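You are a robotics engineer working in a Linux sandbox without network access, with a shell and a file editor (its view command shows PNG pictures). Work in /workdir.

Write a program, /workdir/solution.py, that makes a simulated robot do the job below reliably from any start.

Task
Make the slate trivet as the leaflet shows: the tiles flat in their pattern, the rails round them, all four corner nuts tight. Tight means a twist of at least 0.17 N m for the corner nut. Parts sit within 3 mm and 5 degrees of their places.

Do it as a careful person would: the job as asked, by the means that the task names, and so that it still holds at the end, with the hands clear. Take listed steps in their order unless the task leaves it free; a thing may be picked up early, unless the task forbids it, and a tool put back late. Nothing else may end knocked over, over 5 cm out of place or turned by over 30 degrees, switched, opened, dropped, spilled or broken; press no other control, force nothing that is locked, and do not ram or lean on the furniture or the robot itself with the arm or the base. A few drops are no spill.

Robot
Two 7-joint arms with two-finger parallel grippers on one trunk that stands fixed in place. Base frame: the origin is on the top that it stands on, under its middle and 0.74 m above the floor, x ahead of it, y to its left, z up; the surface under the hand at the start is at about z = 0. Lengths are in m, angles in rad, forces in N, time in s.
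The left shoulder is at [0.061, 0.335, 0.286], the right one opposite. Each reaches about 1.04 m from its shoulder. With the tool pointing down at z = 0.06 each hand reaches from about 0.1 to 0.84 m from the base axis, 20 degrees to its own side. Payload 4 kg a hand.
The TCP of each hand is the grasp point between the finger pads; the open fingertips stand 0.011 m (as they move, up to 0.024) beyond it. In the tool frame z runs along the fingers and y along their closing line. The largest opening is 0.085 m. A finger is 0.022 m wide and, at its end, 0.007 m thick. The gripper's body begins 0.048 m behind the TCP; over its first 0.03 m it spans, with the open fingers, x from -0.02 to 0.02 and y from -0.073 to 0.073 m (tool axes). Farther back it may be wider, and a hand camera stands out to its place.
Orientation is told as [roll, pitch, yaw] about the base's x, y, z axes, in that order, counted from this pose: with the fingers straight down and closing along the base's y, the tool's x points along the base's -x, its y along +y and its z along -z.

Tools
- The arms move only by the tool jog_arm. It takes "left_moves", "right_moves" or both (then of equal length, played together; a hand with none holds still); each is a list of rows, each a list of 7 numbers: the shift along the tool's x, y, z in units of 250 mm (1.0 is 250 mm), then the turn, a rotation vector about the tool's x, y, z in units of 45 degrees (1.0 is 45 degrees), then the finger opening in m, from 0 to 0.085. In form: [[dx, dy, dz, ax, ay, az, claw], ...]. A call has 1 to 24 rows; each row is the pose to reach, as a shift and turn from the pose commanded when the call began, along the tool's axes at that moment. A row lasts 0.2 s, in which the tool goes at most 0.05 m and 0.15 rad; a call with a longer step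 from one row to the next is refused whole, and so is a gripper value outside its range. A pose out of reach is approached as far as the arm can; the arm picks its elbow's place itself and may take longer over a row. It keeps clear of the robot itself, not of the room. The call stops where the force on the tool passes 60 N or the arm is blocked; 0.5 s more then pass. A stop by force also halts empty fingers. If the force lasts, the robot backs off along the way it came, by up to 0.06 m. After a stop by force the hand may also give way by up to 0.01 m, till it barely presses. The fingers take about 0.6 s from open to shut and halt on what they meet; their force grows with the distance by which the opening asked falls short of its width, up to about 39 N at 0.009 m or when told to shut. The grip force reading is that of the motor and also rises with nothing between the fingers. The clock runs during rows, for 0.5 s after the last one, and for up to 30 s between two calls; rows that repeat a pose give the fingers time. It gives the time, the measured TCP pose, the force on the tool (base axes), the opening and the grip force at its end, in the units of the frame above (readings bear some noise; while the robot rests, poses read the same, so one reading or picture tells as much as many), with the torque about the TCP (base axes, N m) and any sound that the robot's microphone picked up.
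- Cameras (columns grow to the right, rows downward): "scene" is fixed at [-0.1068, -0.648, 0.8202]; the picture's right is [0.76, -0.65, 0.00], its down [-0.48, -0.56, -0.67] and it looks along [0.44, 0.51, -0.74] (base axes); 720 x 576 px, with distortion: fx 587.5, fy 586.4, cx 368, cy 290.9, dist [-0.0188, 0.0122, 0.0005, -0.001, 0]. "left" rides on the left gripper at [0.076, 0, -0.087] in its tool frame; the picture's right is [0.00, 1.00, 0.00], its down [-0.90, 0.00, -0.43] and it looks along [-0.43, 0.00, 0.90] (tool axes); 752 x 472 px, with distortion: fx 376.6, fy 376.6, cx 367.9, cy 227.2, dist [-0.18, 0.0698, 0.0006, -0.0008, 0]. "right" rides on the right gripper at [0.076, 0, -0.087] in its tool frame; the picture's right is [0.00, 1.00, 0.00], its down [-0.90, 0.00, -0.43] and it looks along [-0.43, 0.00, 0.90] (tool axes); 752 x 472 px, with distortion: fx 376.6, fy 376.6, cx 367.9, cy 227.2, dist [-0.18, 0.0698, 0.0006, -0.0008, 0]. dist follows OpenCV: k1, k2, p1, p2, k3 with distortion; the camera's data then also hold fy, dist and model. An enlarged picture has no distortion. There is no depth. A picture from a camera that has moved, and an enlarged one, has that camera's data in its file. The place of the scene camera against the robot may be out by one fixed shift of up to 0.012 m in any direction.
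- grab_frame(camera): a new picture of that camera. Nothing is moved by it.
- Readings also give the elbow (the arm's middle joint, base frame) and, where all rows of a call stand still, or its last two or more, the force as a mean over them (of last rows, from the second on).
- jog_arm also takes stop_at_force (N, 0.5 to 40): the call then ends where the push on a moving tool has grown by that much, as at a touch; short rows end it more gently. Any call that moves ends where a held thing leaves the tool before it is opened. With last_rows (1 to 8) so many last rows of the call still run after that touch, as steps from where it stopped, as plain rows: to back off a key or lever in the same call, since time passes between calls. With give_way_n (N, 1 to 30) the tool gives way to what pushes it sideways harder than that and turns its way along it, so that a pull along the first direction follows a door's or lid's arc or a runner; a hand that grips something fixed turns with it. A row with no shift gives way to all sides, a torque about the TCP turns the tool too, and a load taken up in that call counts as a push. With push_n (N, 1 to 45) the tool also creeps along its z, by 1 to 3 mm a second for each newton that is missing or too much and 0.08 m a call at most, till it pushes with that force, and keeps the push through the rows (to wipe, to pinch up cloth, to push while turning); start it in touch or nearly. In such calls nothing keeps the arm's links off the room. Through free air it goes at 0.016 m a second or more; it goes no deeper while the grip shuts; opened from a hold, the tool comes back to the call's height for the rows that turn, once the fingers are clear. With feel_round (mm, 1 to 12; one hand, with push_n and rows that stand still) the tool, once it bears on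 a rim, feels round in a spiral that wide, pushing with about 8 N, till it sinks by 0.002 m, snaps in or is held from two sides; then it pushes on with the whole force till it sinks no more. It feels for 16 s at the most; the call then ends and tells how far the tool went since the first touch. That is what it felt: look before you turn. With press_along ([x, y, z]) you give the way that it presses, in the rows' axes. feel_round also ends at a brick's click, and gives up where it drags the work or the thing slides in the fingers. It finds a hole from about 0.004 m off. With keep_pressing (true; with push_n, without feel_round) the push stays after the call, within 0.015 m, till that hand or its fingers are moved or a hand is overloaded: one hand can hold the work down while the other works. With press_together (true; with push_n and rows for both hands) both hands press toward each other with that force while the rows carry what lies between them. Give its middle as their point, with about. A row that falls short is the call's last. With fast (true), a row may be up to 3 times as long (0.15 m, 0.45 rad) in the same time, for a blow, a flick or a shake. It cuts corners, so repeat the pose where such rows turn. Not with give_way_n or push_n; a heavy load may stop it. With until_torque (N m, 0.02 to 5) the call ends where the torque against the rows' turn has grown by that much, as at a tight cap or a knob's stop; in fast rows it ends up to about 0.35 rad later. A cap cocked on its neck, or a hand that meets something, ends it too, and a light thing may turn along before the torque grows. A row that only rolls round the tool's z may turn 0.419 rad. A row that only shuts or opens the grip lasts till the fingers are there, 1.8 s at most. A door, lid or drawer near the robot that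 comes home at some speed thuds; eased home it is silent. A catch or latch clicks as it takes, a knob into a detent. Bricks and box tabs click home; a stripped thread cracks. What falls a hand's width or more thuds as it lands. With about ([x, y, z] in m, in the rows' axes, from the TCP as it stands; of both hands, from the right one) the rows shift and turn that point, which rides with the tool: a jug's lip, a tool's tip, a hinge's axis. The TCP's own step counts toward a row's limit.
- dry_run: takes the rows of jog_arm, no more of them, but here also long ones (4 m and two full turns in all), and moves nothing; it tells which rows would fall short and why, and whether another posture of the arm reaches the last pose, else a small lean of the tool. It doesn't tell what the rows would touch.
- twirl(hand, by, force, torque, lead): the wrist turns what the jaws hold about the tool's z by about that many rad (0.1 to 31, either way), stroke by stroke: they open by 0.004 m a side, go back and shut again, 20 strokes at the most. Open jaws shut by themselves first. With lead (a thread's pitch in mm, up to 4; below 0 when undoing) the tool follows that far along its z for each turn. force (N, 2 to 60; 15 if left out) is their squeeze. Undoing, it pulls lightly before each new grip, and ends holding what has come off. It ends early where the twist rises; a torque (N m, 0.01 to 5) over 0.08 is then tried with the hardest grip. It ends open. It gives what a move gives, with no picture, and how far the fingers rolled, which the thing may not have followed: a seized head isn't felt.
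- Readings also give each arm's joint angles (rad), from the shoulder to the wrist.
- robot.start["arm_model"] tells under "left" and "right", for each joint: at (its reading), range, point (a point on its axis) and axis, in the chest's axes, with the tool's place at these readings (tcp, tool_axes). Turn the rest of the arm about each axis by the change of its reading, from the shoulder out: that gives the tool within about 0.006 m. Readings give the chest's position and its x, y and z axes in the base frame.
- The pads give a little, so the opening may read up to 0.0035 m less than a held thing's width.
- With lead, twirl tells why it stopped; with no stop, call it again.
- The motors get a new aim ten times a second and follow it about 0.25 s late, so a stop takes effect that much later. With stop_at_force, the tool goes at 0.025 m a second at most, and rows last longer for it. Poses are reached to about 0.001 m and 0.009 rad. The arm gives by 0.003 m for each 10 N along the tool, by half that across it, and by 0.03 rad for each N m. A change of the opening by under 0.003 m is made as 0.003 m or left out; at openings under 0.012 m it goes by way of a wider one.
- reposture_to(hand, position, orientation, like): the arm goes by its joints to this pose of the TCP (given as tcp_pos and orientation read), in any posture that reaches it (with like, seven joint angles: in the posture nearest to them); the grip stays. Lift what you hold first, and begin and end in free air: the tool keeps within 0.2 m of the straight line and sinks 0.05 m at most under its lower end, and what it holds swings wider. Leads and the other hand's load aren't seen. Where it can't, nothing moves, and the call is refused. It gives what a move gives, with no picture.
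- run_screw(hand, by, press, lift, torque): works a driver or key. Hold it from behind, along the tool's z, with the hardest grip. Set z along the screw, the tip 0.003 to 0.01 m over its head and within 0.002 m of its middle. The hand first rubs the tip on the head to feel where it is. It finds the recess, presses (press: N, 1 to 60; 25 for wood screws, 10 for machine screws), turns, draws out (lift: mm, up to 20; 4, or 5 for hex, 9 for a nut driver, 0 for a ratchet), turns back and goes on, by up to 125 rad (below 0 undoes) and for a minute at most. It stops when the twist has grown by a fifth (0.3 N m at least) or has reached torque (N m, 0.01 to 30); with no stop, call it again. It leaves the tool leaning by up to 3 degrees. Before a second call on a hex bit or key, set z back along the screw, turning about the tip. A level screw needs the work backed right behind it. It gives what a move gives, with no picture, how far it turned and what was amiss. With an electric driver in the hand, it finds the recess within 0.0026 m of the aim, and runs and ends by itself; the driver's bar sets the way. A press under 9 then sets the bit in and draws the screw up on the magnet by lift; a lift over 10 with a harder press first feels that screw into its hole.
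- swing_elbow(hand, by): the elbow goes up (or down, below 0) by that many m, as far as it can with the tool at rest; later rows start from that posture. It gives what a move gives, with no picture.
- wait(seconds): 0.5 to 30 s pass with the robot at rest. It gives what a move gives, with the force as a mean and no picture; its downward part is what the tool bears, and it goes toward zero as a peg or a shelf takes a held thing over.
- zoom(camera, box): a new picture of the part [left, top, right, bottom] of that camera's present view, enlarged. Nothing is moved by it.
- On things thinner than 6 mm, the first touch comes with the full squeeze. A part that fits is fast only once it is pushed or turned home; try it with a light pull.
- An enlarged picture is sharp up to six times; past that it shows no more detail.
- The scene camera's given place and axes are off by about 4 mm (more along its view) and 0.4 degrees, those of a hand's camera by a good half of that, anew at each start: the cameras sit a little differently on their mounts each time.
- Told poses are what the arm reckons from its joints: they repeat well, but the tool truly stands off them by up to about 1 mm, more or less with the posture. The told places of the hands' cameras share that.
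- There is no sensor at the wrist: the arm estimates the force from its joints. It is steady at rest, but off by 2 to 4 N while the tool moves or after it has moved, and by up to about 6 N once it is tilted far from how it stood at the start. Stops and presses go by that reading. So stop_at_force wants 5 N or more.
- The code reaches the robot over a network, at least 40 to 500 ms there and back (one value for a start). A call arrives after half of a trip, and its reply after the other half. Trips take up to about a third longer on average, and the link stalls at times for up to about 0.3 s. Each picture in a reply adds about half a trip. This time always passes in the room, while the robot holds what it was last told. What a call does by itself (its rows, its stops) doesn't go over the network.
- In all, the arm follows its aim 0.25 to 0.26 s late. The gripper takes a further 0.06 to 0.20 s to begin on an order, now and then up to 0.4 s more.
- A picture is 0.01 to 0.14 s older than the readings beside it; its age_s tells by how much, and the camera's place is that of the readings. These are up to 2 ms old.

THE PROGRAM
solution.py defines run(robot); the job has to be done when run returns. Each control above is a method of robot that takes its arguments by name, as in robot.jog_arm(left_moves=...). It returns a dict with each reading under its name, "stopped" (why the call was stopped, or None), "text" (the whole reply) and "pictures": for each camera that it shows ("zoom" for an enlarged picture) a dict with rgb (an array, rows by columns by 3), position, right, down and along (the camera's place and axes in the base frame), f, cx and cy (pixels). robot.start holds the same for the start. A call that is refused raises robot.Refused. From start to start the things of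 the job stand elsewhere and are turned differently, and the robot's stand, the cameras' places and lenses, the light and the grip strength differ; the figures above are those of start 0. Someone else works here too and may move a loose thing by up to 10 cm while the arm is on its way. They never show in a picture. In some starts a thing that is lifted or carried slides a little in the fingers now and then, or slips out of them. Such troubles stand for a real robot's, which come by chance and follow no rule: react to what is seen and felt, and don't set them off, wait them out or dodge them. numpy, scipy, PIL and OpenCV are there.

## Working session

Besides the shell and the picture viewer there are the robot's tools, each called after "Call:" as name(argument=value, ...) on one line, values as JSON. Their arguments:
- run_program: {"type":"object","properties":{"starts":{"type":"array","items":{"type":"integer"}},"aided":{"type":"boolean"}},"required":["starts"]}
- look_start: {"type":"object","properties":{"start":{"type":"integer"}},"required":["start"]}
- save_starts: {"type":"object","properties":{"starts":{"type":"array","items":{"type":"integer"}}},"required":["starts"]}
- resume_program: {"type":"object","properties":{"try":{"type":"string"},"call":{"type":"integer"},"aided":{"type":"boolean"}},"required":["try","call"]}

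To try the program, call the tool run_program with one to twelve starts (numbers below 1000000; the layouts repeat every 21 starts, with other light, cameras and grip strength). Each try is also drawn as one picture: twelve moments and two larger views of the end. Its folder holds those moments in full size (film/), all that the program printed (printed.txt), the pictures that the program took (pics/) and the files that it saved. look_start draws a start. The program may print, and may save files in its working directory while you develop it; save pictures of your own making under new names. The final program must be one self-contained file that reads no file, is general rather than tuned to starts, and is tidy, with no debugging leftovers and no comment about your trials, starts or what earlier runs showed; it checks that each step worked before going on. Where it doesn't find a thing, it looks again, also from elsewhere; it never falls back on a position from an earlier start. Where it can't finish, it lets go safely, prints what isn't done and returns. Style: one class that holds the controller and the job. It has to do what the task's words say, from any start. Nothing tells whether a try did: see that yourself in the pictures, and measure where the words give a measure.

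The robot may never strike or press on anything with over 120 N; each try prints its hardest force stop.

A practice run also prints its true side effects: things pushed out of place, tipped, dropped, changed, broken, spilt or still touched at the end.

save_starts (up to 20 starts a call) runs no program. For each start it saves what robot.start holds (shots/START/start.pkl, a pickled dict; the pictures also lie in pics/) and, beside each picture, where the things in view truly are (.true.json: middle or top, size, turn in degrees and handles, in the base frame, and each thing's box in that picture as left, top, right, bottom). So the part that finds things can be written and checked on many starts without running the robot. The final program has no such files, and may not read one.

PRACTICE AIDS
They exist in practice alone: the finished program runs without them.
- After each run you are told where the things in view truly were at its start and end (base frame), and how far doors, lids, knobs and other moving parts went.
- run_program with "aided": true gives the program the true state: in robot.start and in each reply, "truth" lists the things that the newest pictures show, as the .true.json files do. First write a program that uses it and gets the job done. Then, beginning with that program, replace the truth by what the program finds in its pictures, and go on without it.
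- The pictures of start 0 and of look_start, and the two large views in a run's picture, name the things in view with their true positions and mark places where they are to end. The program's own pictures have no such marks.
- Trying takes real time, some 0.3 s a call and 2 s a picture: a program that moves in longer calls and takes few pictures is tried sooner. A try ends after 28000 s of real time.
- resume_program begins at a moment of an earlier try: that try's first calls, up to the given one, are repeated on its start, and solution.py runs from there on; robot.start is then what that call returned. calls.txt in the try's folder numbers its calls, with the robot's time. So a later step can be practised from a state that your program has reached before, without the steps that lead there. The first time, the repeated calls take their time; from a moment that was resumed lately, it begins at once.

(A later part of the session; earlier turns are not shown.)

```bash
cd /workdir && wc -l src/*.py && cat build.sh && sed -n 1,260p src/a_head.py
```

```text
   345 src/a_head.py
   209 src/b_vision.py
   212 src/c_find.py
   159 src/d_arm.py
   993 src/e_job.py
  1918 total
#!/bin/bash
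# usage: build.sh [extra dev file]
cd /workdir
python - "$@" <<'P'
import glob,sys
parts=[open(f).read().rstrip('\n') for f in sorted(glob.glob('src/[a-e]_*.py'))]+[open(f).read().rstrip('\n') for f in sys.argv[1:]]
open('solution.py','w').write('\n\n\n'.join(parts)+'\n')
P
python -c "import ast;ast.parse(open('solution.py').read())" && wc -l solution.py
"""Assemble the slate trivet of the leaflet with two arms and their hand cameras."""
import itertools
from contextlib import suppress
from types import SimpleNamespace as Item

import cv2
import numpy as np
from scipy import ndimage
from scipy.linalg import eigvalsh
from scipy.optimize import least_squares
from scipy.spatial import Delaunay
from scipy.spatial.distance import cdist
from scipy.spatial.transform import Rotation

HANDS = ("left", "right")
TURN = 2 * np.pi

# The kit (m). Board axes: x along its length, origin in the middle of its top.
BOARD_LENGTH, BOARD_WIDTH, BOARD_HEIGHT, SLAB_HEIGHT = 0.276, 0.192, 0.020, 0.0163
FIELD_X, FIELD_Y = 0.112, 0.070
STUD_X, STUD_Y, STUD_HEIGHT, STUD_RADIUS = 0.125, 0.083, 0.029, 0.003
TILE_HEIGHT, TILE_INSET = 0.012, 0.0007
RAIL_WIDTH, RAIL_HEIGHT, LAP_LENGTH, HOLE_RADIUS = 0.026, 0.016, 0.0265, 0.0037
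NUT_RADIUS, NUT_HEIGHT, NUT_COLLAR, THREAD_LENGTH, THREAD_PITCH = 0.0127, 0.014, 0.004, 0.006, 0.001
BEVEL = 0.00015
PAGE_WIDTH, PAGE_HEIGHT, PAGE_LEAN, STAND_DEPTH = 0.420, 0.306, 0.51, 0.2
PAGE_DRAWINGS = list(itertools.product((-0.134, 0, 0.134), (0.046, 0.131, 0.218)))

# The robot (m, rad).
WIDE_OPEN, DRAG_OPENING, PUSH_OPENING, FINGER_HALF, HAND_LENGTH = 0.085, 0.014, 0.03, 0.011, 0.310
ROW_SHIFT, ROW_TURN, ROW_ROLL, MOST_ROWS = 0.04, 0.13, 0.41, 24
ROW_UNITS = np.repeat([0.25, np.pi / 4], 3)
TOOL_DOWN = np.diag([-1.0, 1.0, -1.0, 1.0])
TRAVEL_HEIGHT = 0.062


# ---------------------------------------------------------------- poses

def pose(x=0.0, y=0.0, z=0.0, yaw=0.0):
    c, s = np.cos(yaw), np.sin(yaw)
    return np.array([[c, -s, 0, x], [s, c, 0, y], [0, 0, 1, z], [0, 0, 0, 1.0]])


def screw(six):
    """The pose with this shift and rotation vector."""
    out = np.eye(4)
    out[:3, :3] = Rotation.from_rotvec(six[3:]).as_matrix()
    out[:3, 3] = six[:3]
    return out


def unscrew(frame):
    return np.r_[frame[:3, 3], Rotation.from_matrix(frame[:3, :3]).as_rotvec()]


def inverse(frame):
    out = np.eye(4)
    out[:3, :3] = frame[:3, :3].T
    out[:3, 3] = -frame[:3, :3].T @ frame[:3, 3]
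    return out


def carry(frame, points):
    return np.asarray(points) @ frame[:3, :3].T + frame[:3, 3]


def heading(frame):
    return np.arctan2(frame[1, 0], frame[0, 0])


def wrap(angle, period=TURN):
    return (angle + period / 2) % period - period / 2


def unit(vectors):
    return vectors / np.maximum(np.linalg.norm(vectors, axis=-1, keepdims=True), 1e-12)


def levelled(frame, z=None):
    return pose(frame[0, 3], frame[1, 3], frame[2, 3] if z is None else z, heading(frame))


def raised(frame, by):
    return pose(z=by) @ frame


def tilted(angle):
    """A tool that points down, tipped about its closing line toward its camera's side."""
    return TOOL_DOWN @ screw([0, 0, 0, 0, angle, 0])


# ---------------------------------------------------------------- shapes

EDGE, LINE, RIM = range(3)
UP, DOWN = np.array([0, 0, 1.0]), np.array([0, 0, -1.0])


def rectangle(x0, x1, y0, y1):
    return np.array([[x0, y0], [x1, y0], [x1, y1], [x0, y1]], float)


def circle(x, y, radius, corners):
    angles = np.arange(corners) * TURN / corners
    return np.c_[x + radius * np.cos(angles), y + radius * np.sin(angles)]


def prism(outline, bottom, top):
    """A convex solid over a counter-clockwise outline, with its bounding planes."""
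    along = unit(np.roll(outline, -1, 0) - outline)
    outward = np.c_[along[:, 1], -along[:, 0], np.zeros(len(along))]
    normals = np.vstack([outward, [0, 0, 1], [0, 0, -1]])
    offsets = np.r_[(outward[:, :2] * outline).sum(1), top, -bottom]
    corners = np.vstack([np.c_[outline, np.full(len(outline), z)] for z in (bottom, top)])
    return Item(outline=outline, bottom=bottom, top=top, normals=normals, offsets=offsets, corners=corners)


def placed(solid, frame):
    normals = solid.normals @ frame[:3, :3].T
    return Item(normals=normals, offsets=solid.offsets + normals @ frame[:3, 3], corners=carry(frame, solid.corners))


def outside(solid, points):
    """How far points are outside a convex solid at least (below 0 inside)."""
    return (points @ solid.normals.T - solid.offsets).max(-1)


def hides(solid, points, eye, grow=0.0):
    """Which lines of sight from the points to the eye pass through the solid."""
    near = points @ solid.normals.T - solid.offsets - grow
    far = solid.normals @ eye - solid.offsets - grow
    crossing = near / np.where(np.abs(near - far) < 1e-12, 1e-12, near - far)
    enter = np.where((near > 0) & (far <= 0), crossing, 0).max(1)
    leave = np.where((near <= 0) & (far > 0), crossing, 1).min(1)
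    return (enter < leave) & ~((near > 0) & (far > 0)).any(1)


def gaps(solids, others, shifts=np.zeros((1, 3))):
    """The least gap between solids and others for each shift (below 0 if they overlap); headroom counts fourfold."""
    least, reach = np.full(len(shifts), 0.05), np.abs(shifts).max() * 1.5 + 0.05
    for solid, other in itertools.product(solids, others):
        normals = np.vstack([other.normals, -solid.normals])
        normals = normals * np.where(np.abs(normals[:, 2:]) > 0.99, 4, 1)
        apart = (solid.corners @ normals.T).min(0) - (other.corners @ normals.T).max(0)
        if apart.max() < reach:
            least = np.minimum(least, (apart + shifts @ normals.T).max(1))
    return least


def free_ways(solid, others, shifts):
    """Along which shifts a solid slides without running into others."""
    free = np.ones(len(shifts), bool)
    for other in others:
        allowed = min(0.0, gaps([solid], [other])[0]) - 0.0002
        for share in (0.03, 0.1, 0.2, 0.35, 0.5, 0.65, 0.8, 1.0):
            free &= gaps([solid], [other], share * shifts) > allowed
    return free


def level_grid(reach, step):
    steps = np.arange(-round(reach / step), round(reach / step) + 1) * step
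    return np.dstack(np.meshgrid(steps, steps, [0.0])).reshape(-1, 3)


def strokes(a, b, spacing, face, other, role, trim=0.0012):
    """Short pieces of the edge a-b between two faces: middle, direction, half length, normals, role."""
    a, b = np.array([a, b], float) - BEVEL * (face + other) * (role == EDGE)
    length = np.linalg.norm(b - a)
    trim = min(trim, 0.15 * length)
    count = max(1, int(round((length - 2 * trim) / spacing)))
    half = (length - 2 * trim) / count / 2
    along = (b - a) / length
    return [np.r_[a + along * (trim + (2 * k + 1) * half), along, half, face, other, role] for k in range(count)]


def shape(solids, spacing, extra=(), uprights=True, plain=False):
    """Solids together with the pieces of their edges that lie on the outside; a plain shape has one even colour."""
    rows = []
    for solid in solids:
        count = len(solid.outline)
        own = []
        for k in range(count):
            a, b, side = solid.outline[k], solid.outline[(k + 1) % count], solid.normals[k]
            own += strokes([*a, solid.top], [*b, solid.top], spacing, UP, side, EDGE)
            own += strokes([*a, solid.bottom], [*b, solid.bottom], spacing, DOWN, side, EDGE)
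            if uprights:
                own += strokes([*b, solid.bottom], [*b, solid.top], 0.02, solid.normals[(k + 1) % count], side, EDGE)
        rows += [row for row in own if all(outside(other, row[:3]) > 2 * BEVEL for other in solids if other is not solid)]
    widest = max(solids, key=lambda solid: np.ptp(solid.outline[:, 0]))
    return Item(solids=solids, edges=np.array(rows + list(extra)), outline=widest.outline, top=solids[-1].top,
                body=prism(widest.outline, solids[0].bottom, solids[-1].top), plain=plain)


def joined(pieces):
    """One model out of several, each given with its pose."""
    edges, solids = [], []
    for model, frame in pieces:
        rows = model.edges.copy()
        rows[:, :3] = carry(frame, rows[:, :3])
        for first in (3, 7, 10):
            rows[:, first:first + 3] = rows[:, first:first + 3] @ frame[:3, :3].T
        edges.append(rows)
        solids += [placed(solid, frame) for solid in model.solids]
    return Item(edges=np.vstack(edges), solids=solids, plain=False)


def rim(x, y, z, radius):
    ring = circle(x, y, radius / np.cos(np.pi / 12), 12)
    return [row for a, b in zip(ring, np.roll(ring, -1, 0)) for row in strokes([*a, z], [*b, z], 1, UP, UP, RIM, 0.0003)]


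def rail_shape(length, lap_on_top):
    half, side, middle = length / 2, RAIL_WIDTH / 2, length / 2 - LAP_LENGTH
    low, high = (0, RAIL_HEIGHT / 2), (RAIL_HEIGHT / 2, RAIL_HEIGHT)
    whole, inner = rectangle(-half, half, -side, side), rectangle(-middle, middle, -side, side)
    solids = [prism(inner if lap_on_top else whole, *low), prism(whole if lap_on_top else inner, *high)]
    top = RAIL_HEIGHT if lap_on_top else RAIL_HEIGHT / 2
    return shape(solids, 0.007, rim(half - side, 0, top, HOLE_RADIUS) + rim(side - half, 0, top, HOLE_RADIUS))


def board_shape():
    a, h = FIELD_Y, FIELD_Y / 2
    lines = [((a, 0), (h, h)), ((h, h), (0, a)), ((0, a), (-h, h)), ((-h, h), (-a, 0)), ((0, 0), (h, h)),
             ((0, 0), (-h, h)), ((a, 0), (a, a)), ((a, 0), (a, -a)), ((a, 0), (FIELD_X, 0))]
    marks = [row for sign in (1, -1) for p, q in np.array(lines) * sign
             for row in strokes([*p, 0], [*q, 0], 0.007, UP, UP, LINE, 0.004)]
    slab = prism(rectangle(-BOARD_LENGTH / 2, BOARD_LENGTH / 2, -BOARD_WIDTH / 2, BOARD_WIDTH / 2), -SLAB_HEIGHT, 0)
    return shape([slab], 0.010, marks)


def page_shape():
    xs, ys = np.linspace(-0.201, 0.201, 4), np.linspace(0.007, 0.2735, 4)
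    lines = [((x, ys[0]), (x, ys[-1])) for x in xs] + [((xs[0], y), (xs[-1], y)) for y in ys]
    rows = [row for p, q in lines for row in strokes([*p, 0], [*q, 0], 0.02, UP, UP, LINE)]
    return Item(edges=np.array(rows), solids=[], plain=False)


SQUARE_HALF = FIELD_Y / np.sqrt(8) - TILE_INSET
END_HALF_X, END_HALF_Y = (FIELD_X - FIELD_Y) / 2 - TILE_INSET, FIELD_Y / 2 - TILE_INSET
CORNER_LEG, CORNER_CLIP = FIELD_Y - TILE_INSET * (2 + np.sqrt(2)), 0.004
CORNER_MIDDLE = CORNER_LEG / 3
CORNER_OUTLINE = np.array([[CORNER_CLIP, 0], [CORNER_LEG - CORNER_CLIP, 0], [CORNER_LEG - CORNER_CLIP, CORNER_CLIP],
                           [CORNER_CLIP, CORNER_LEG - CORNER_CLIP], [0, CORNER_LEG - CORNER_CLIP],
                           [0, CORNER_CLIP]]) - CORNER_MIDDLE
SQUARE, END, CORNER = (shape([prism(outline, 0, TILE_HEIGHT)], 0.006, plain=True) for outline in (
    rectangle(-SQUARE_HALF, SQUARE_HALF, -SQUARE_HALF, SQUARE_HALF),
    rectangle(-END_HALF_X, END_HALF_X, -END_HALF_Y, END_HALF_Y), CORNER_OUTLINE))
NUT = shape([prism(circle(0, 0, NUT_RADIUS, 24), NUT_COLLAR, NUT_HEIGHT)], 1, rim(0, 0, NUT_HEIGHT, 0.0034), uprights=False)
BOARD, PAGE = board_shape(), page_shape()
STUDS = [prism(circle(x, y, STUD_RADIUS, 8), 0, STUD_HEIGHT) for x in (STUD_X, -STUD_X) for y in (STUD_Y, -STUD_Y)]
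PAGE_MOUNTING = screw([0, 0, 0.003, np.pi / 2 - PAGE_LEAN, 0, 0])
PAGE_TOP = PAGE_HEIGHT * PAGE_MOUNTING[1:3, 1]
LEAFLET = placed(prism(np.array([[0, 0], [STAND_DEPTH, 0], PAGE_TOP + (0.004, 0), PAGE_TOP]),
                       -PAGE_WIDTH / 2, PAGE_WIDTH / 2), np.eye(4)[[2, 0, 1, 3]])
WALL = prism(rectangle(-3, 3, 0, 1), -1, 3)


def kind(model, period, width, grips, tips=0.002, tilt=0.5, release=0.0005, touches=((0, 0),)):
    """A kind of part.

    period: the turn after which it looks the same (0 for a round one); width: the opening that holds it;
```

```bash
cd /workdir && cat src/b_vision.py
```

```text
# ---------------------------------------------------------------- pictures

# Tones are the logs of brightness, of red over blue and of red over green.
TONE_MIX = np.array([[1 / 3, 1, 1], [1 / 3, 0, -1], [1 / 3, -1, 0]], np.float32)
STEP = 0.5


def make_view(picture, frame=None):
    """A picture with its camera."""
    if frame is None:
        frame = np.eye(4)
        axes = np.array([picture["right"], picture["down"], picture["along"]], float).T
        frame[:3, :3] = Rotation.from_matrix(axes).as_matrix()
        frame[:3, 3] = picture["position"]
    rgb = np.asarray(picture["rgb"], np.float32) + 12
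    return Item(light=rgb ** 1.8, tones=np.log(rgb) @ TONE_MIX, frame=frame, blocked=np.zeros(rgb.shape[:2], np.uint8),
                focal=np.array([picture["f"], picture.get("fy", picture["f"])], float),
                centre=np.array([picture["cx"], picture["cy"]], float),
                dist=np.array(picture.get("dist", np.zeros(5)), float))


def project(view, points):
    """Pixels of points given in the base frame; what is behind the camera lands far outside."""
    local = (points - view.frame[:3, 3]) @ view.frame[:3, :3]
    depth = np.maximum(local[..., 2], 1e-3)
    x, y = np.clip(local[..., 0] / depth, -4, 4), np.clip(local[..., 1] / depth, -4, 4)
    k1, k2, p1, p2, k3 = view.dist
    rr = x * x + y * y
    held = np.minimum(rr, 2.2)
    radial = 1 + held * (k1 + held * (k2 + held * k3))
    bent = np.stack([x * radial + 2 * p1 * x * y + p2 * (rr + 2 * x * x),
                     y * radial + p1 * (rr + 2 * y * y) + 2 * p2 * x * y], -1)
    return np.where(local[..., 2:] > 1e-3, bent * view.focal + view.centre, -1e4)


def in_sight(view, pixels, border=4):
    height, width = view.blocked.shape
    x, y = pixels[..., 0], pixels[..., 1]
    inside = (x >= border) & (x < width - border) & (y >= border) & (y < height - border)
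    return inside & (view.blocked[np.clip(y, 0, height - 1).astype(int), np.clip(x, 0, width - 1).astype(int)] == 0)


def sample(image, pixels):
    grid = pixels.reshape(pixels.shape[0], -1, 2).astype(np.float32)
    values = cv2.remap(image, grid, None, cv2.INTER_LINEAR, borderMode=cv2.BORDER_REPLICATE)
    return values.reshape(*pixels.shape[:-1], *image.shape[2:])


def block_out(view, corners, grow=0):
    """Mark the convex hull of these points as hidden."""
    ahead = (corners - view.frame[:3, 3]) @ view.frame[:3, 2] > 0.01
    if ahead.sum() >= 3:
        hull = cv2.convexHull(project(view, corners[ahead]).round().astype(np.int32))
        cv2.fillConvexPoly(view.blocked, hull, 1)
        if grow:
            cv2.polylines(view.blocked, [hull], True, 1, 2 * grow)


def block_fingers(view, tool, opening):
    grow = int(round(view.focal[0] / 110))
    for solid in finger_solids(tool, opening):
        block_out(view, solid.corners, grow)
    side, tip = opening / 2, tip_length(opening)
    inner = [(0.014, side + 0.002, tip - 0.04), (0.014, side + 0.014, tip - 0.04), (0.019, 0.006, -0.075), (0.019, 0.025, -0.075)]
    outer = [(0.014, side + 0.01, tip - 0.047), (0.014, side + 0.031, tip - 0.046), (0.014, 0.025, -0.075), (0.014, 0.066, -0.075)]
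    palm = [(0.0375, y, z) for y in (0, 0.015) for z in (-0.0646, -0.075)]
    for link, sign in itertools.product((inner, outer, palm), (1, -1)):
        block_out(view, carry(tool, [(face * x, sign * y, z) for x, y, z in link for face in (1, -1)]), grow)


def block_balls(view, balls):
    """Mark what these balls (x, y, z, radius) hide."""
    for *centre, radius in balls:
        away = centre - view.frame[:3, 3]
        if np.linalg.norm(away) > 1.2 * radius:
            across = unit(np.cross(away, view.frame[:3, 1]))
            ring = circle(0, 0, radius / np.sqrt(1 - radius ** 2 / (away @ away)), 12)
            block_out(view, centre + ring @ np.array([across, unit(np.cross(away, across))]))


def visible_edges(view, model, frame, blockers):
    """The pieces of a model's edges that the camera sees, which of them form its outline, and what share of it."""
    eye, edges = carry(inverse(frame), view.frame[:3, 3]), model.edges
    sight = unit(eye - edges[:, :3])
    first, second = (sight * edges[:, 7:10]).sum(1), (sight * edges[:, 10:13]).sum(1)
    outline = ((first > 0) != (second > 0)) | ((edges[:, 13] != EDGE) & (first > 0.12))
    keep = np.abs((sight * edges[:, 3:6]).sum(1)) < 0.9
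    for solid in model.solids:
        keep &= ~hides(solid, edges[:, :3], eye, -2 * BEVEL)
    facing = max(1, (keep & outline).sum())
    # Beside a neighbour a top edge is all that shows of the outline; a taller neighbour's shadow may lie over it.
    for solid in blockers:
        beside, above = (outside(solid, carry(frame, edges[:, :3] + 0.004 * edges[:, 10:13] + rise * UP)) < 0
                         for rise in (-0.002, 0.002))
        outline |= beside & (edges[:, 9] > 0.99) & (first > 0.12)
        keep &= ~(beside & above)
    keep &= outline | (np.minimum(first, second) > 0.12)
    for sign in (-1, 1):
        ends = carry(frame, edges[:, :3] + sign * edges[:, 3:6] * edges[:, 6:7])
        keep &= in_sight(view, project(view, ends))
        for solid in blockers:
            keep &= ~hides(solid, ends + 0.0015 * UP, view.frame[:3, 3], 0.0004)
    return edges[keep], outline[keep], min(1.0, (keep & outline).sum() / facing)


def edge_pixels(view, edges, frame):
    """Nine pixels along each piece of edge, and its normal in the picture, which points away from the model's middle."""
    spread = np.linspace(-1, 1, 9)[None, :, None]
    pixels = project(view, carry(frame, edges[:, None, :3] + spread * (edges[:, 3:6] * edges[:, 6:7])[:, None]))
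    normals = unit(pixels[:, -1] - pixels[:, 0])[:, ::-1] * (-1, 1)
    inward = ((pixels[:, 4] - project(view, frame[:3, 3])) * normals).sum(1, keepdims=True) < 0
    return pixels, np.where(inward, -normals, normals)


def edge_responses(view, edges, pixels, normals, reach):
    """The contrast found across each piece of edge at each offset."""
    pad, count = 8, int(np.ceil(reach / STEP))
    offsets = np.arange(-count - pad, count + pad + 1) * STEP
    spots = pixels[:, None] + offsets[None, :, None, None] * normals[:, None, None]
    profile = sample(view.light, spots).mean(2)
    level = ndimage.uniform_filter1d(ndimage.maximum_filter1d(profile, 2 * pad + 1, axis=1), 3, axis=1)
    slopes = ndimage.gaussian_filter1d(profile, 1.5, axis=1, order=1) / level
    steps = 4 * np.linalg.norm(slopes @ TONE_MIX * (1, 1.6, 2.2), axis=2)
    lines = 14 * (ndimage.gaussian_filter1d(profile, 2.0, axis=1, order=2) / level).mean(2)
    response = np.where(edges[:, 13:] == LINE, np.maximum(lines, 0), steps) * in_sight(view, spots[:, :, 4], 1)
    return offsets[pad:-pad], response[:, pad:-pad]


def belonging(view, model, frame, edges, normals, offsets):
    """How far an edge at each offset counts for a plain model: the colour of its top has to run right up to it.

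    That tells its own edges from those of shadows and of neighbours.
    """
    inward = edges * np.r_[0.65, 0.65, 0, np.ones(11)] + np.eye(14)[2] * model.top
    own = sample(view.tones, edge_pixels(view, inward, frame)[0]).mean(1, keepdims=True)
    behind = np.r_[offsets[0] + STEP * np.arange(-16, 0), offsets] - 2
    spots = edge_pixels(view, edges, frame)[0][:, None] + behind[None, :, None, None] * normals[:, None, None]
    unlike = (((sample(view.tones, spots).mean(2) - own) / (0.2, 0.12, 0.08)) ** 2).sum(2)
    alike = np.exp(-0.5 * ndimage.maximum_filter1d(unlike, 17, axis=1)[:, 8:-8])
    return (0.25 + 0.75 * alike) * np.where(edges[:, 9:10] > 0.99, 1.0, 0.6)


def best_match(jacobian, strengths, offsets, slack, finest):
    """The change of pose that lays most edge pieces on found edges, by a search from coarse to fine."""
    dice, index = np.random.default_rng(0), np.arange(len(jacobian))
    changes = np.vstack([np.zeros(6), dice.normal(size=(1500, 6)) * slack])
    width = max(finest, offsets[-1] / 6)
    while True:
        span = int(np.ceil(1.5 * width / STEP))
        dome = -0.4 * (np.arange(-span, span + 1) * STEP / width) ** 2
        near = ndimage.grey_dilation(strengths, structure=dome[None], mode="constant").clip(0)
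        near[:, [0, -1]] = 0
        bins = np.clip((changes @ jacobian.T - offsets[0]) / STEP + 0.5, 0, len(offsets) - 1).astype(int)
        score = near[index, bins].sum(1) - 0.15 * ((changes / slack) ** 2).sum(1)
        changes = changes[np.argsort(-score)[:50]]
        if width <= finest:
            return changes[0]
        scaled = jacobian * slack / (0.6 * width)
        spread = np.linalg.cholesky(np.linalg.inv(scaled.T @ scaled / len(scaled) + 4 * np.eye(6)))
        changes = np.vstack([changes, changes.repeat(30, 0) + dice.normal(size=(1500, 6)) @ spread.T * slack])
        width = max(finest, 0.6 * width)


def fit(view, model, frame, slack, blockers=()):
    """Fit a model to the edges of a picture.

    slack gives, for each shift and turn in the model's own axes, how far the guess may be out.
    The result holds the pose, the share of the outline that was found, and how strongly the edges support it.
    """
    slack, start = np.maximum(np.array(slack, float), 1e-7), frame
    finest = max(0.7, 0.00025 * view.focal[0] / np.linalg.norm(frame[:3, 3] - view.frame[:3, 3]))
    for stage, leeway in enumerate((slack, slack / 4, slack * 0)):
        edges, outline, whole = visible_edges(view, model, frame, blockers)
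        if outline.sum() < 4:
            return Item(frame=start, share=0.0, support=0.0, whole=0.0, seen=0)
        pixels, normals = edge_pixels(view, edges, frame)
        nudges = [project(view, carry(frame @ screw(1e-5 * axis), edges[:, :3])) for axis in np.eye(6)]
        jacobian = np.stack([((nudged - pixels[:, 4]) * normals).sum(1) / 1e-5 for nudged in nudges], 1)
        reach = min(70, 2.2 * np.linalg.norm(jacobian * leeway, axis=1).max() + 3 * finest)
        offsets, response = edge_responses(view, edges, pixels, normals, reach)
        peaks = np.where(response >= ndimage.maximum_filter1d(response, 3), response, 0)
        worth = belonging(view, model, frame, edges, normals, offsets) if model.plain else np.where(outline, 1.0, 0.4)[:, None]
        strengths = worth * peaks ** 2 / (peaks ** 2 + 0.1 ** 2)
        if stage < 2:
            frame = frame @ screw(best_match(jacobian, strengths, offsets, leeway, finest))
    drift, change, index = unscrew(inverse(start) @ frame), np.zeros(6), np.arange(len(edges))
    for _ in range(6):
        nearness = np.exp(-0.5 * ((offsets - (jacobian @ change)[:, None]) / finest) ** 2)
        best = np.clip((strengths * nearness).argmax(1), 1, len(offsets) - 2)
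        before, peak, after = (response[index, best + k] for k in (-1, 0, 1))
        found = offsets[best] + STEP * np.clip(0.5 * (before - after) / np.minimum(before - 2 * peak + after, -1e-6), -1, 1)
        miss = (found - jacobian @ change) / finest
        weight = strengths[index, best] / (1 + miss ** 2) ** 2 / finest ** 2
        normal = jacobian.T @ (weight[:, None] * jacobian) + np.diag(1 / slack ** 2)
        change = np.linalg.solve(normal, jacobian.T @ (weight * found) - drift / slack ** 2)
    good = (np.abs(miss) < 1.6) & (peaks[index, best] > 0.06)
    # A long part matches along its sides wherever it slides, so the least supported direction caps the share.
    across = unit(jacobian[:, :2])
    weakest = eigvalsh(*(across[pieces].T @ across[pieces] + 1.5 * np.eye(2) for pieces in (good & outline, outline)))[0]
    return Item(frame=frame @ screw(change), share=min(good[outline].mean(), weakest + 0.3), whole=whole, edges=edges,
                support=weight.sum() * finest ** 2 / outline.sum(), seen=int(outline.sum()), good=good, outline=outline,
                normals=normals, pixels=pixels[:, 4] + normals * found[:, None])


def misses(view, result, frame):
    """By how many millimetres the edges found in a fit miss the model, were it at this pose."""
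    points = carry(frame, result.edges[result.good, :3])
    across = ((project(view, points) - result.pixels[result.good]) * result.normals[result.good]).sum(1)
    return 1000 * across * np.linalg.norm(points - view.frame[:3, 3], axis=1) / view.focal[0]
```

```bash
cd /workdir && sed -n 258,345p src/a_head.py; cat src/c_find.py
```

```text
    """A kind of part.

    period: the turn after which it looks the same (0 for a round one); width: the opening that holds it;
    grips: x, y and yaw of the fingers on it; tips: their height over its bottom; tilt: how far the tool may lean
    when it lays the part; release: how high over its seat it is let go; touches: where fingertips can drag it.
    """
    return Item(shape=model, period=period, width=width, grips=grips, tips=tips, tilt=tilt, release=release,
                touches=touches)


# A rail is held so that the camera looks down on the hole at one end.
CORNER_GRIP = (CORNER_LEG + CORNER_CLIP) / 4 - CORNER_MIDDLE
SQUARE_KIND = kind(SQUARE, np.pi / 2, 2 * SQUARE_HALF, [(0, 0, 0)])
END_KIND = kind(END, np.pi, 2 * END_HALF_X, [(0, 0, np.pi / 2)])
KINDS = {
    "long rail": kind(rail_shape(BOARD_LENGTH, False), np.pi, RAIL_WIDTH, [(-0.05, 0, 0)], 0.005, 0.25, 0.002,
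                      [(0, 0), (0.09, 0), (-0.09, 0)]),
    "short rail": kind(rail_shape(BOARD_WIDTH, True), np.pi, RAIL_WIDTH, [(-0.01, 0, 0)], 0.008, 0.0, 0.0055,
                       [(0, 0), (0.06, 0), (-0.06, 0)]),
    "orange tile": SQUARE_KIND,
    "green tile": SQUARE_KIND,
    "beige tile": kind(CORNER, TURN, (CORNER_LEG - CORNER_CLIP) / np.sqrt(2),
                       [(CORNER_GRIP, CORNER_GRIP, yaw) for yaw in (0.75 * np.pi, -0.25 * np.pi)],
                       touches=[(-0.0025, -0.0025)]),
    "grey tile": END_KIND,
    "black tile": END_KIND,
    "nut": kind(NUT, 0.0, 0.024, [(0, 0, 0)], tilt=0.0, release=THREAD_LENGTH),
}


def leaflet_steps():
    """The leaflet's steps in their order, each with the seats of its parts in board axes."""
    corner, half = FIELD_Y - TILE_INSET - CORNER_MIDDLE, FIELD_Y / 2
    # End tiles keep clear of the short rails, and the first of a pair goes against the long rail to leave room.
    end, snug = (FIELD_X + FIELD_Y) / 2 - 0.0005, half + 0.001
    steps = [[("long rail", pose(0, STUD_Y))],
             [("orange tile", pose(0, half, 0, np.pi / 4))],
             [("green tile", pose(half, 0, 0, np.pi / 4))],
             [("beige tile", pose(corner, corner, 0, np.pi)), ("beige tile", pose(corner, -corner, 0, np.pi / 2))],
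             [("black tile", pose(end, snug))],
             [("grey tile", pose(end, -half))],
             [("short rail", pose(STUD_X, 0, 0, np.pi / 2))],
             [("nut", pose(STUD_X, y, RAIL_HEIGHT)) for y in (STUD_Y, -STUD_Y)]]
    return [[Item(name=name, frame=pose(yaw=turn) @ frame, laid=None, done=False, rounds=0)
             for turn in (0, np.pi) for name, frame in step] for step in steps]


def loose_part(name, frame):
    """A part that lies about, how far away it was last seen from, and how often it has been slid or reached for."""
    return Item(name=name, frame=frame, distance=np.inf, slides=0, reaches=0)


def body(name, frame):
    return placed(KINDS[name].shape.body, frame)


def nearest_turn(name, frame, reference):
    """Of a part's poses that look the same, the one that is turned most like the reference."""
    period, turn = KINDS[name].period, heading(inverse(frame) @ reference)
    return frame @ pose(yaw=turn - wrap(turn, period) if period else turn)


def ways_to_hold(name, most_tilt):
    """Tool poses in a part's axes: one row for each way to hold it, with all its turns that look the same."""
    sort = KINDS[name]
    turns = np.arange(0, TURN - 0.01, sort.period or TURN / 10)
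    return np.array([[pose(yaw=turn) @ pose(x, y, sort.tips, yaw)
                      @ pose(-FINGER_HALF * np.sin(tilt), 0, FINGER_HALF * abs(np.sin(tilt)))
                      @ tilted(tilt) @ pose(z=-tip_length(sort.width)) for turn in turns]
                     for x, y, yaw in sort.grips for tilt in (0, 0.25, -0.25, 0.5, -0.5, 0.8, -0.8)
                     if abs(tilt) <= most_tilt])


def tip_length(opening):
    """How far the fingertips stand beyond the TCP: they swing on links."""
    return 0.0243 - 0.0574 * (1 - np.sqrt(1 - (opening / 0.1148 - 0.1) ** 2))


def finger_solids(tool, opening):
    """Pad and holder of each finger."""
    tip, solids = tip_length(opening), []
    for sign in (1, -1):
        for half, inner, outer, front in ((FINGER_HALF, 0, 0.007, tip), (0.0072, 0.007, 0.0132, tip - 0.006)):
            y0, y1 = sorted((sign * (opening / 2 + inner), sign * (opening / 2 + outer)))
            solids.append(placed(prism(rectangle(-half, half, y0, y1), tip - 0.038, front), tool))
    return solids


# ---------------------------------------------------------------- finding things

# Lowest and highest tones of each thing against the bare table.
COLOURS = {name: np.array(ranges).T for name, ranges in {
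    "table": [(-0.5, 0.25), (-0.08, 0.1), (-0.05, 0.05)],
    "board": [(-0.65, -0.1), (0.36, 0.68), (0.12, 0.28)],
    "long rail": [(-1.6, -0.3), (0.25, 0.95), (0.22, 0.65)],
    "short rail": [(-1.6, -0.3), (0.25, 0.95), (0.22, 0.65)],
    "orange tile": [(-0.85, -0.25), (0.55, 1.1), (0.29, 0.52)],
    "green tile": [(-1.2, -0.15), (-0.2, 0.05), (-0.35, -0.11)],
    "beige tile": [(-0.6, 0.05), (0.14, 0.31), (0.02, 0.13)],
    "grey tile": [(-0.62, -0.2), (-0.18, -0.045), (-0.05, 0.03)],
    "black tile": [(-2.2, -0.72), (-0.15, 0.08), (-0.05, 0.07)],
    "nut": [(-1.7, 0.5), (0.3, 1.5), (-0.05, 0.38)],
}.items()}


def likeness(name, tones):
    low, high = COLOURS[name]
    return np.clip(np.minimum(tones - low, high - tones) / (0.2, 0.065, 0.05) + 1, 0, 1).min(-1)


def table_tint(view):
    """The tones of the bare table: the least warm of the bright colours in the picture."""
    tones = view.tones[::4, ::4][view.blocked[::4, ::4] == 0]
    tones = tones[tones[:, 0] > np.percentile(tones[:, 0], 95) - 0.4]
    return np.median(tones[np.abs(tones[:, 1] - np.percentile(tones[:, 1], 15)) < 0.08], 0)


def lighting(tones):
    """How bright the bare table would be where the table or the board shows these tones."""
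    return tones[..., 0] + 0.35 * np.clip(tones[..., 1] / 0.5, 0, 1)


def chart(view, z, middle, radius, cell):
    """A picture laid out on the level z as seen from straight above, in tones against the table."""
    steps = np.arange(-radius, radius, cell)
    points = np.dstack(np.meshgrid(middle[0] + steps, middle[1] + steps, [z]))
    pixels = project(view, points)
    seen = in_sight(view, pixels) & (unit(view.frame[:3, 3] - points)[..., 2] > 0.3)
    tones = sample(cv2.GaussianBlur(view.tones, (0, 0), 0.8), pixels) - view.tint.astype(np.float32)
    window = np.ones((2 * int(0.04 / cell) + 1,) * 2, np.uint8)
    light = cv2.dilate(np.where(seen, lighting(tones), -9).astype(np.float32), window)
    light = cv2.erode(np.where(seen, light, 9).astype(np.float32), window)
    bare = (seen & (np.abs(tones[..., 1]) < 0.1) & (tones[..., 0] > light - 0.1)).astype(np.float32)
    size = (int(0.12 / cell),) * 2
    tones[..., 1:] -= cv2.blur(tones[..., 1:] * bare[..., None], size) / (cv2.blur(bare, size)[..., None] + 0.05)
    tones[..., 0] -= np.maximum(light, -1.0)
    return Item(points=points, tones=tones, seen=seen, cell=cell)


def best_places(plan, evidence, model, period, band, least):
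    """Poses, best first, where the evidence fills a model's outline and is lacking round it."""
    size = np.linalg.norm(model.outline, axis=1).max()
    steps = np.arange(-int((size + band) / plan.cell) - 1, int((size + band) / plan.cell) + 2) * plan.cell
    grid, column = np.dstack(np.meshgrid(steps, steps, [0.0])), prism(model.outline, -1, 1)
    yaws = np.linspace(0, period, max(1, int(period * size / (0.7 * band))), endpoint=False)
    best, best_yaw = np.full(evidence.shape, -1.0, np.float32), np.zeros(evidence.shape)
    for yaw in yaws:
        distance = outside(placed(column, pose(yaw=yaw)), grid)
        inner, outer = distance < -0.15 * band, (distance > 0.3 * band) & (distance < 1.2 * band)
        kernel = (inner / inner.sum() - outer / outer.sum()).astype(np.float32)
        score = cv2.filter2D(evidence.astype(np.float32), -1, kernel, borderType=cv2.BORDER_CONSTANT)
        best_yaw[score > best] = yaw
        best = np.maximum(best, score)
    peaks = np.argwhere((best > least) & (best >= ndimage.maximum_filter(best, int(0.025 / plan.cell))))
    peaks = sorted(map(tuple, peaks), key=lambda peak: -best[peak])
    return [pose(*plan.points[peak][:2], 0, best_yaw[peak]) for peak in peaks[:8]]


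def colour_fit(view, name, frame):
    """How well a part's top has its colour, how far that runs on past a side, and how bare its surroundings are."""
    model = KINDS[name].shape
    outline, normals = model.outline, model.body.normals[:-2, :2]
    middles = (outline + np.roll(outline, -1, 0)) / 2

    def tones_at(points, z):
        pixels = project(view, carry(frame, np.c_[points, np.full(len(points), z)]))
        return sample(view.tones, pixels[None])[0] - view.tint, in_sight(view, pixels)

    ring, seen = tones_at(np.vstack([p + d * normals for p in (outline, middles) for d in (0.014, 0.024)]), 0)
    top, shown = tones_at(np.vstack([f * p for p in (outline, middles) for f in (0.45, 0.6, 0.75)]), model.top)
    if seen.sum() < 4 or shown.sum() < 4:
        return 0.0, 1.0, 0.0
    white = np.array([np.percentile(lighting(ring[seen]), 70), 0, 0])
    bare = np.maximum(likeness("table", ring[seen] - white), likeness("board", ring[seen] - white))
    beyond = [tones_at(middles + 0.008 * normals, z) for z in (0, model.top)]
    spill = np.min([likeness(name, tones - white) * visible for tones, visible in beyond], 0)
    return likeness(name, top[shown] - white).mean(), spill.max(), bare.mean() * (white[0] > -0.9)


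def hue_fit(view, name, frame):
    """How much of a part's top has its hue, however bright it is; from close by, colours may look paler."""
    model = KINDS[name].shape
    ring = np.vstack([model.outline, (model.outline + np.roll(model.outline, -1, 0)) / 2])
    points = np.vstack([np.c_[share * ring, np.full(len(ring), model.top)] for share in (0.45, 0.6, 0.75)])
    pixels = project(view, carry(frame, points))
    tones = sample(view.tones, pixels[None])[0][in_sight(view, pixels)] - view.tint
    tones[:, 0] = COLOURS[name][:, 0].mean()
    return max(likeness(name, tones * (1, gain, gain)).mean() for gain in (1, 1.4)) if len(tones) else 0.0


def find_parts(view, names, middle, radius, level=0.0, blockers=()):
    """The parts of these kinds that lie on a level within a square round the middle."""
    plan, found = chart(view, level + 0.008, middle, radius, 0.002), []
    for name in names:
        kind = KINDS[name]
        size = np.abs(kind.shape.outline).max()
        slack = (max(0.003, 0.08 * size), 0.003, 0.0005, 0, 0, min(0.08, 0.002 / size) if kind.period else 0)
        for guess in best_places(plan, likeness(name, plan.tones) * plan.seen, kind.shape, kind.period, 0.009, 0.42):
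            result = fit(view, kind.shape, raised(guess, level), slack, blockers)
            match, spill, bare = colour_fit(view, name, result.frame)
            merit = result.share * result.whole * match * min(1.0, bare / 0.8) * (1 - 0.5 * spill)
            if result.share > 0.65 and result.whole > 0.85 and merit > 0.5:
                found.append((merit + 3 * size, loose_part(name, levelled(result.frame, level))))
    kept = []
    for _, part in sorted(found, key=lambda pair: -pair[0]):
        if not any(overlap(part, other) for other in kept):
            kept.append(part)
    return kept


def apart(part, other):
    return np.linalg.norm(part.frame[:2, 3] - other.frame[:2, 3])


def overlap(part, other):
    """Whether the middle of one of two parts lies within the other."""
    return any(outside(placed(prism(KINDS[a.name].shape.outline, -1, 1), levelled(a.frame)), b.frame[:3, 3]) < 0.003
               for a, b in ((part, other), (other, part)))


def fit_together(views, model, guess, slack, mounting):
    """Fit a thing that stands on the table to several pictures: its place and how many edges bear it out.

    The model's pose is the place times its mounting.
    """
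    spread = np.array([0.01, 0.01, 0.05])
    fits = [(view, fit(view, model, guess @ mounting, slack)) for view in views]
    fits = [(view, result) for view, result in fits if result.share > 0.45]

    def moved(change):
        return guess @ pose(change[0], change[1], 0, change[2])

    def misfit(change):
        rows = [view.trust * misses(view, result, moved(change) @ mounting) for view, result in fits]
        return np.concatenate(rows + [change / spread])

    change = least_squares(misfit, np.zeros(3), x_scale=spread, loss="soft_l1").x
    return moved(change), sum(view.trust * result.share ** 2 * result.seen for view, result in fits)


def find_board(views):
    """The pose of the bare board; None if it isn't seen."""
    plans = [chart(view, BOARD_HEIGHT, (0.35, 0), 0.6, 0.004) for view in views]
    weights = [plan.seen * view.trust for plan, view in zip(plans, views)]
    evidence = sum((2 * likeness("board", plan.tones) - 1) * weight for plan, weight in zip(plans, weights))
    found = [fit_together(views, BOARD, guess, (0.007, 0.007, 0, 0, 0, 0.04), pose(z=BOARD_HEIGHT))
             for guess in best_places(plans[0], evidence / (sum(weights) + 0.05), BOARD, np.pi, 0.014, 0.6)]
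    place, support = max(found, key=lambda pair: pair[1], default=(None, 0))
    return raised(place, BOARD_HEIGHT) if support > 25 else None


def drawing_score(views, stances):
    """For each x, y and yaw of the leaflet, how many drawings on white paper are seen where they should be."""
    cell = [(0, 0), (0.02, 0.01), (-0.02, 0.01), (0.02, -0.01), (-0.02, -0.01),
            (0.058, -0.02), (-0.058, -0.02), (0.058, 0.005), (-0.058, 0.005)]
    right, back, up = carry(PAGE_MOUNTING, [(x + dx, y + dy, 0) for x, y in PAGE_DRAWINGS for dx, dy in cell]).T
    x, y, yaw = stances.T[:, :, None]
    points = np.stack([x + right * np.cos(yaw) - back * np.sin(yaw), y + right * np.sin(yaw) + back * np.cos(yaw),
                       up + 0 * x], -1)
    total = 0
    for view in views:
        pixels = project(view, points).reshape(len(stances), -1, len(cell), 2)
        seen, tones = in_sight(view, pixels), sample(view.tones, pixels) - view.tint
        white = tones[..., 0] - 1.5 * np.abs(tones[..., 1])
        paper = np.where(seen[..., 5:], white[..., 5:], 1).min(2)
        ink = (np.clip((paper[..., None] - white[..., :5]) / 0.25 - 0.4, -0.5, 1) * seen[..., :5]).mean(2)
        total = total + (np.where(paper > -0.9, ink, -0.3) * seen[..., 5:].mean(2) ** 0.5).sum(1)
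    return total


def find_leaflet(views, board):
    """The middle of the leaflet's foot (y toward its back) along a side of the board; None if it isn't seen."""
    dice = np.random.default_rng(0)
    along, back, turn = dice.uniform((-0.25, 0.09, -0.35), (0.25, 0.28, 0.35), (16000, 3)).T
    side = dice.choice([-1, 1], len(along))
    feet = carry(board, np.c_[along, back * side, 0 * along])
    stances = np.c_[feet[:, :2], heading(board) + turn + np.pi * (side < 0)]
    for spread in np.outer((1, 1, 0.5, 0.25), (0.01, 0.01, 0.04)):
        stances = stances[np.argsort(-drawing_score(views, stances))[:100]]
        stances = np.vstack([stances, stances.repeat(20, 0) + dice.normal(size=(2000, 3)) * spread])
    scores = drawing_score(views, stances)
    if scores.max() < 4:
        return None
    x, y, yaw = stances[scores.argmax()]
    return fit_together(views, PAGE, pose(x, y, 0, yaw), (0.007, 0.003, 0.006, 0.008, 0.025, 0.012), PAGE_MOUNTING)[0]


def find_wall(views, leaflet):
    """The foot of the wall behind the leaflet (y into it), where the bright table ends; None if it isn't seen."""
    turns, depths = np.arange(-0.25, 0.25, 0.008), np.arange(0.12, 0.5, 0.004)
    grid = np.dstack(np.meshgrid(np.arange(-0.7, 0.7, 0.008), depths, [0.0]))
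    scores = np.zeros((len(turns), len(depths) - 4))
    for view, (k, turn) in itertools.product(views, enumerate(turns)):
        pixels = project(view, carry(leaflet @ pose(yaw=turn), grid))
        tones, seen = sample(view.tones, pixels) - view.tint, in_sight(view, pixels)
        drop = tones[:-4, :, 0] - np.minimum(tones[3:-1, :, 0], tones[4:, :, 0])
        table = (np.abs(tones[:-4, :, 1]) < 0.15) & (tones[:-4, :, 0] > -1.0)
        scores[k] += (np.clip(drop / 0.25 - 0.6, -0.6, 1) * table * seen[:-4] * seen[4:]).sum(1)
    k, row = np.unravel_index(scores.argmax(), scores.shape)
    return leaflet @ pose(yaw=turns[k]) @ pose(y=depths[row + 2]) if scores.max() > 15 else None
```

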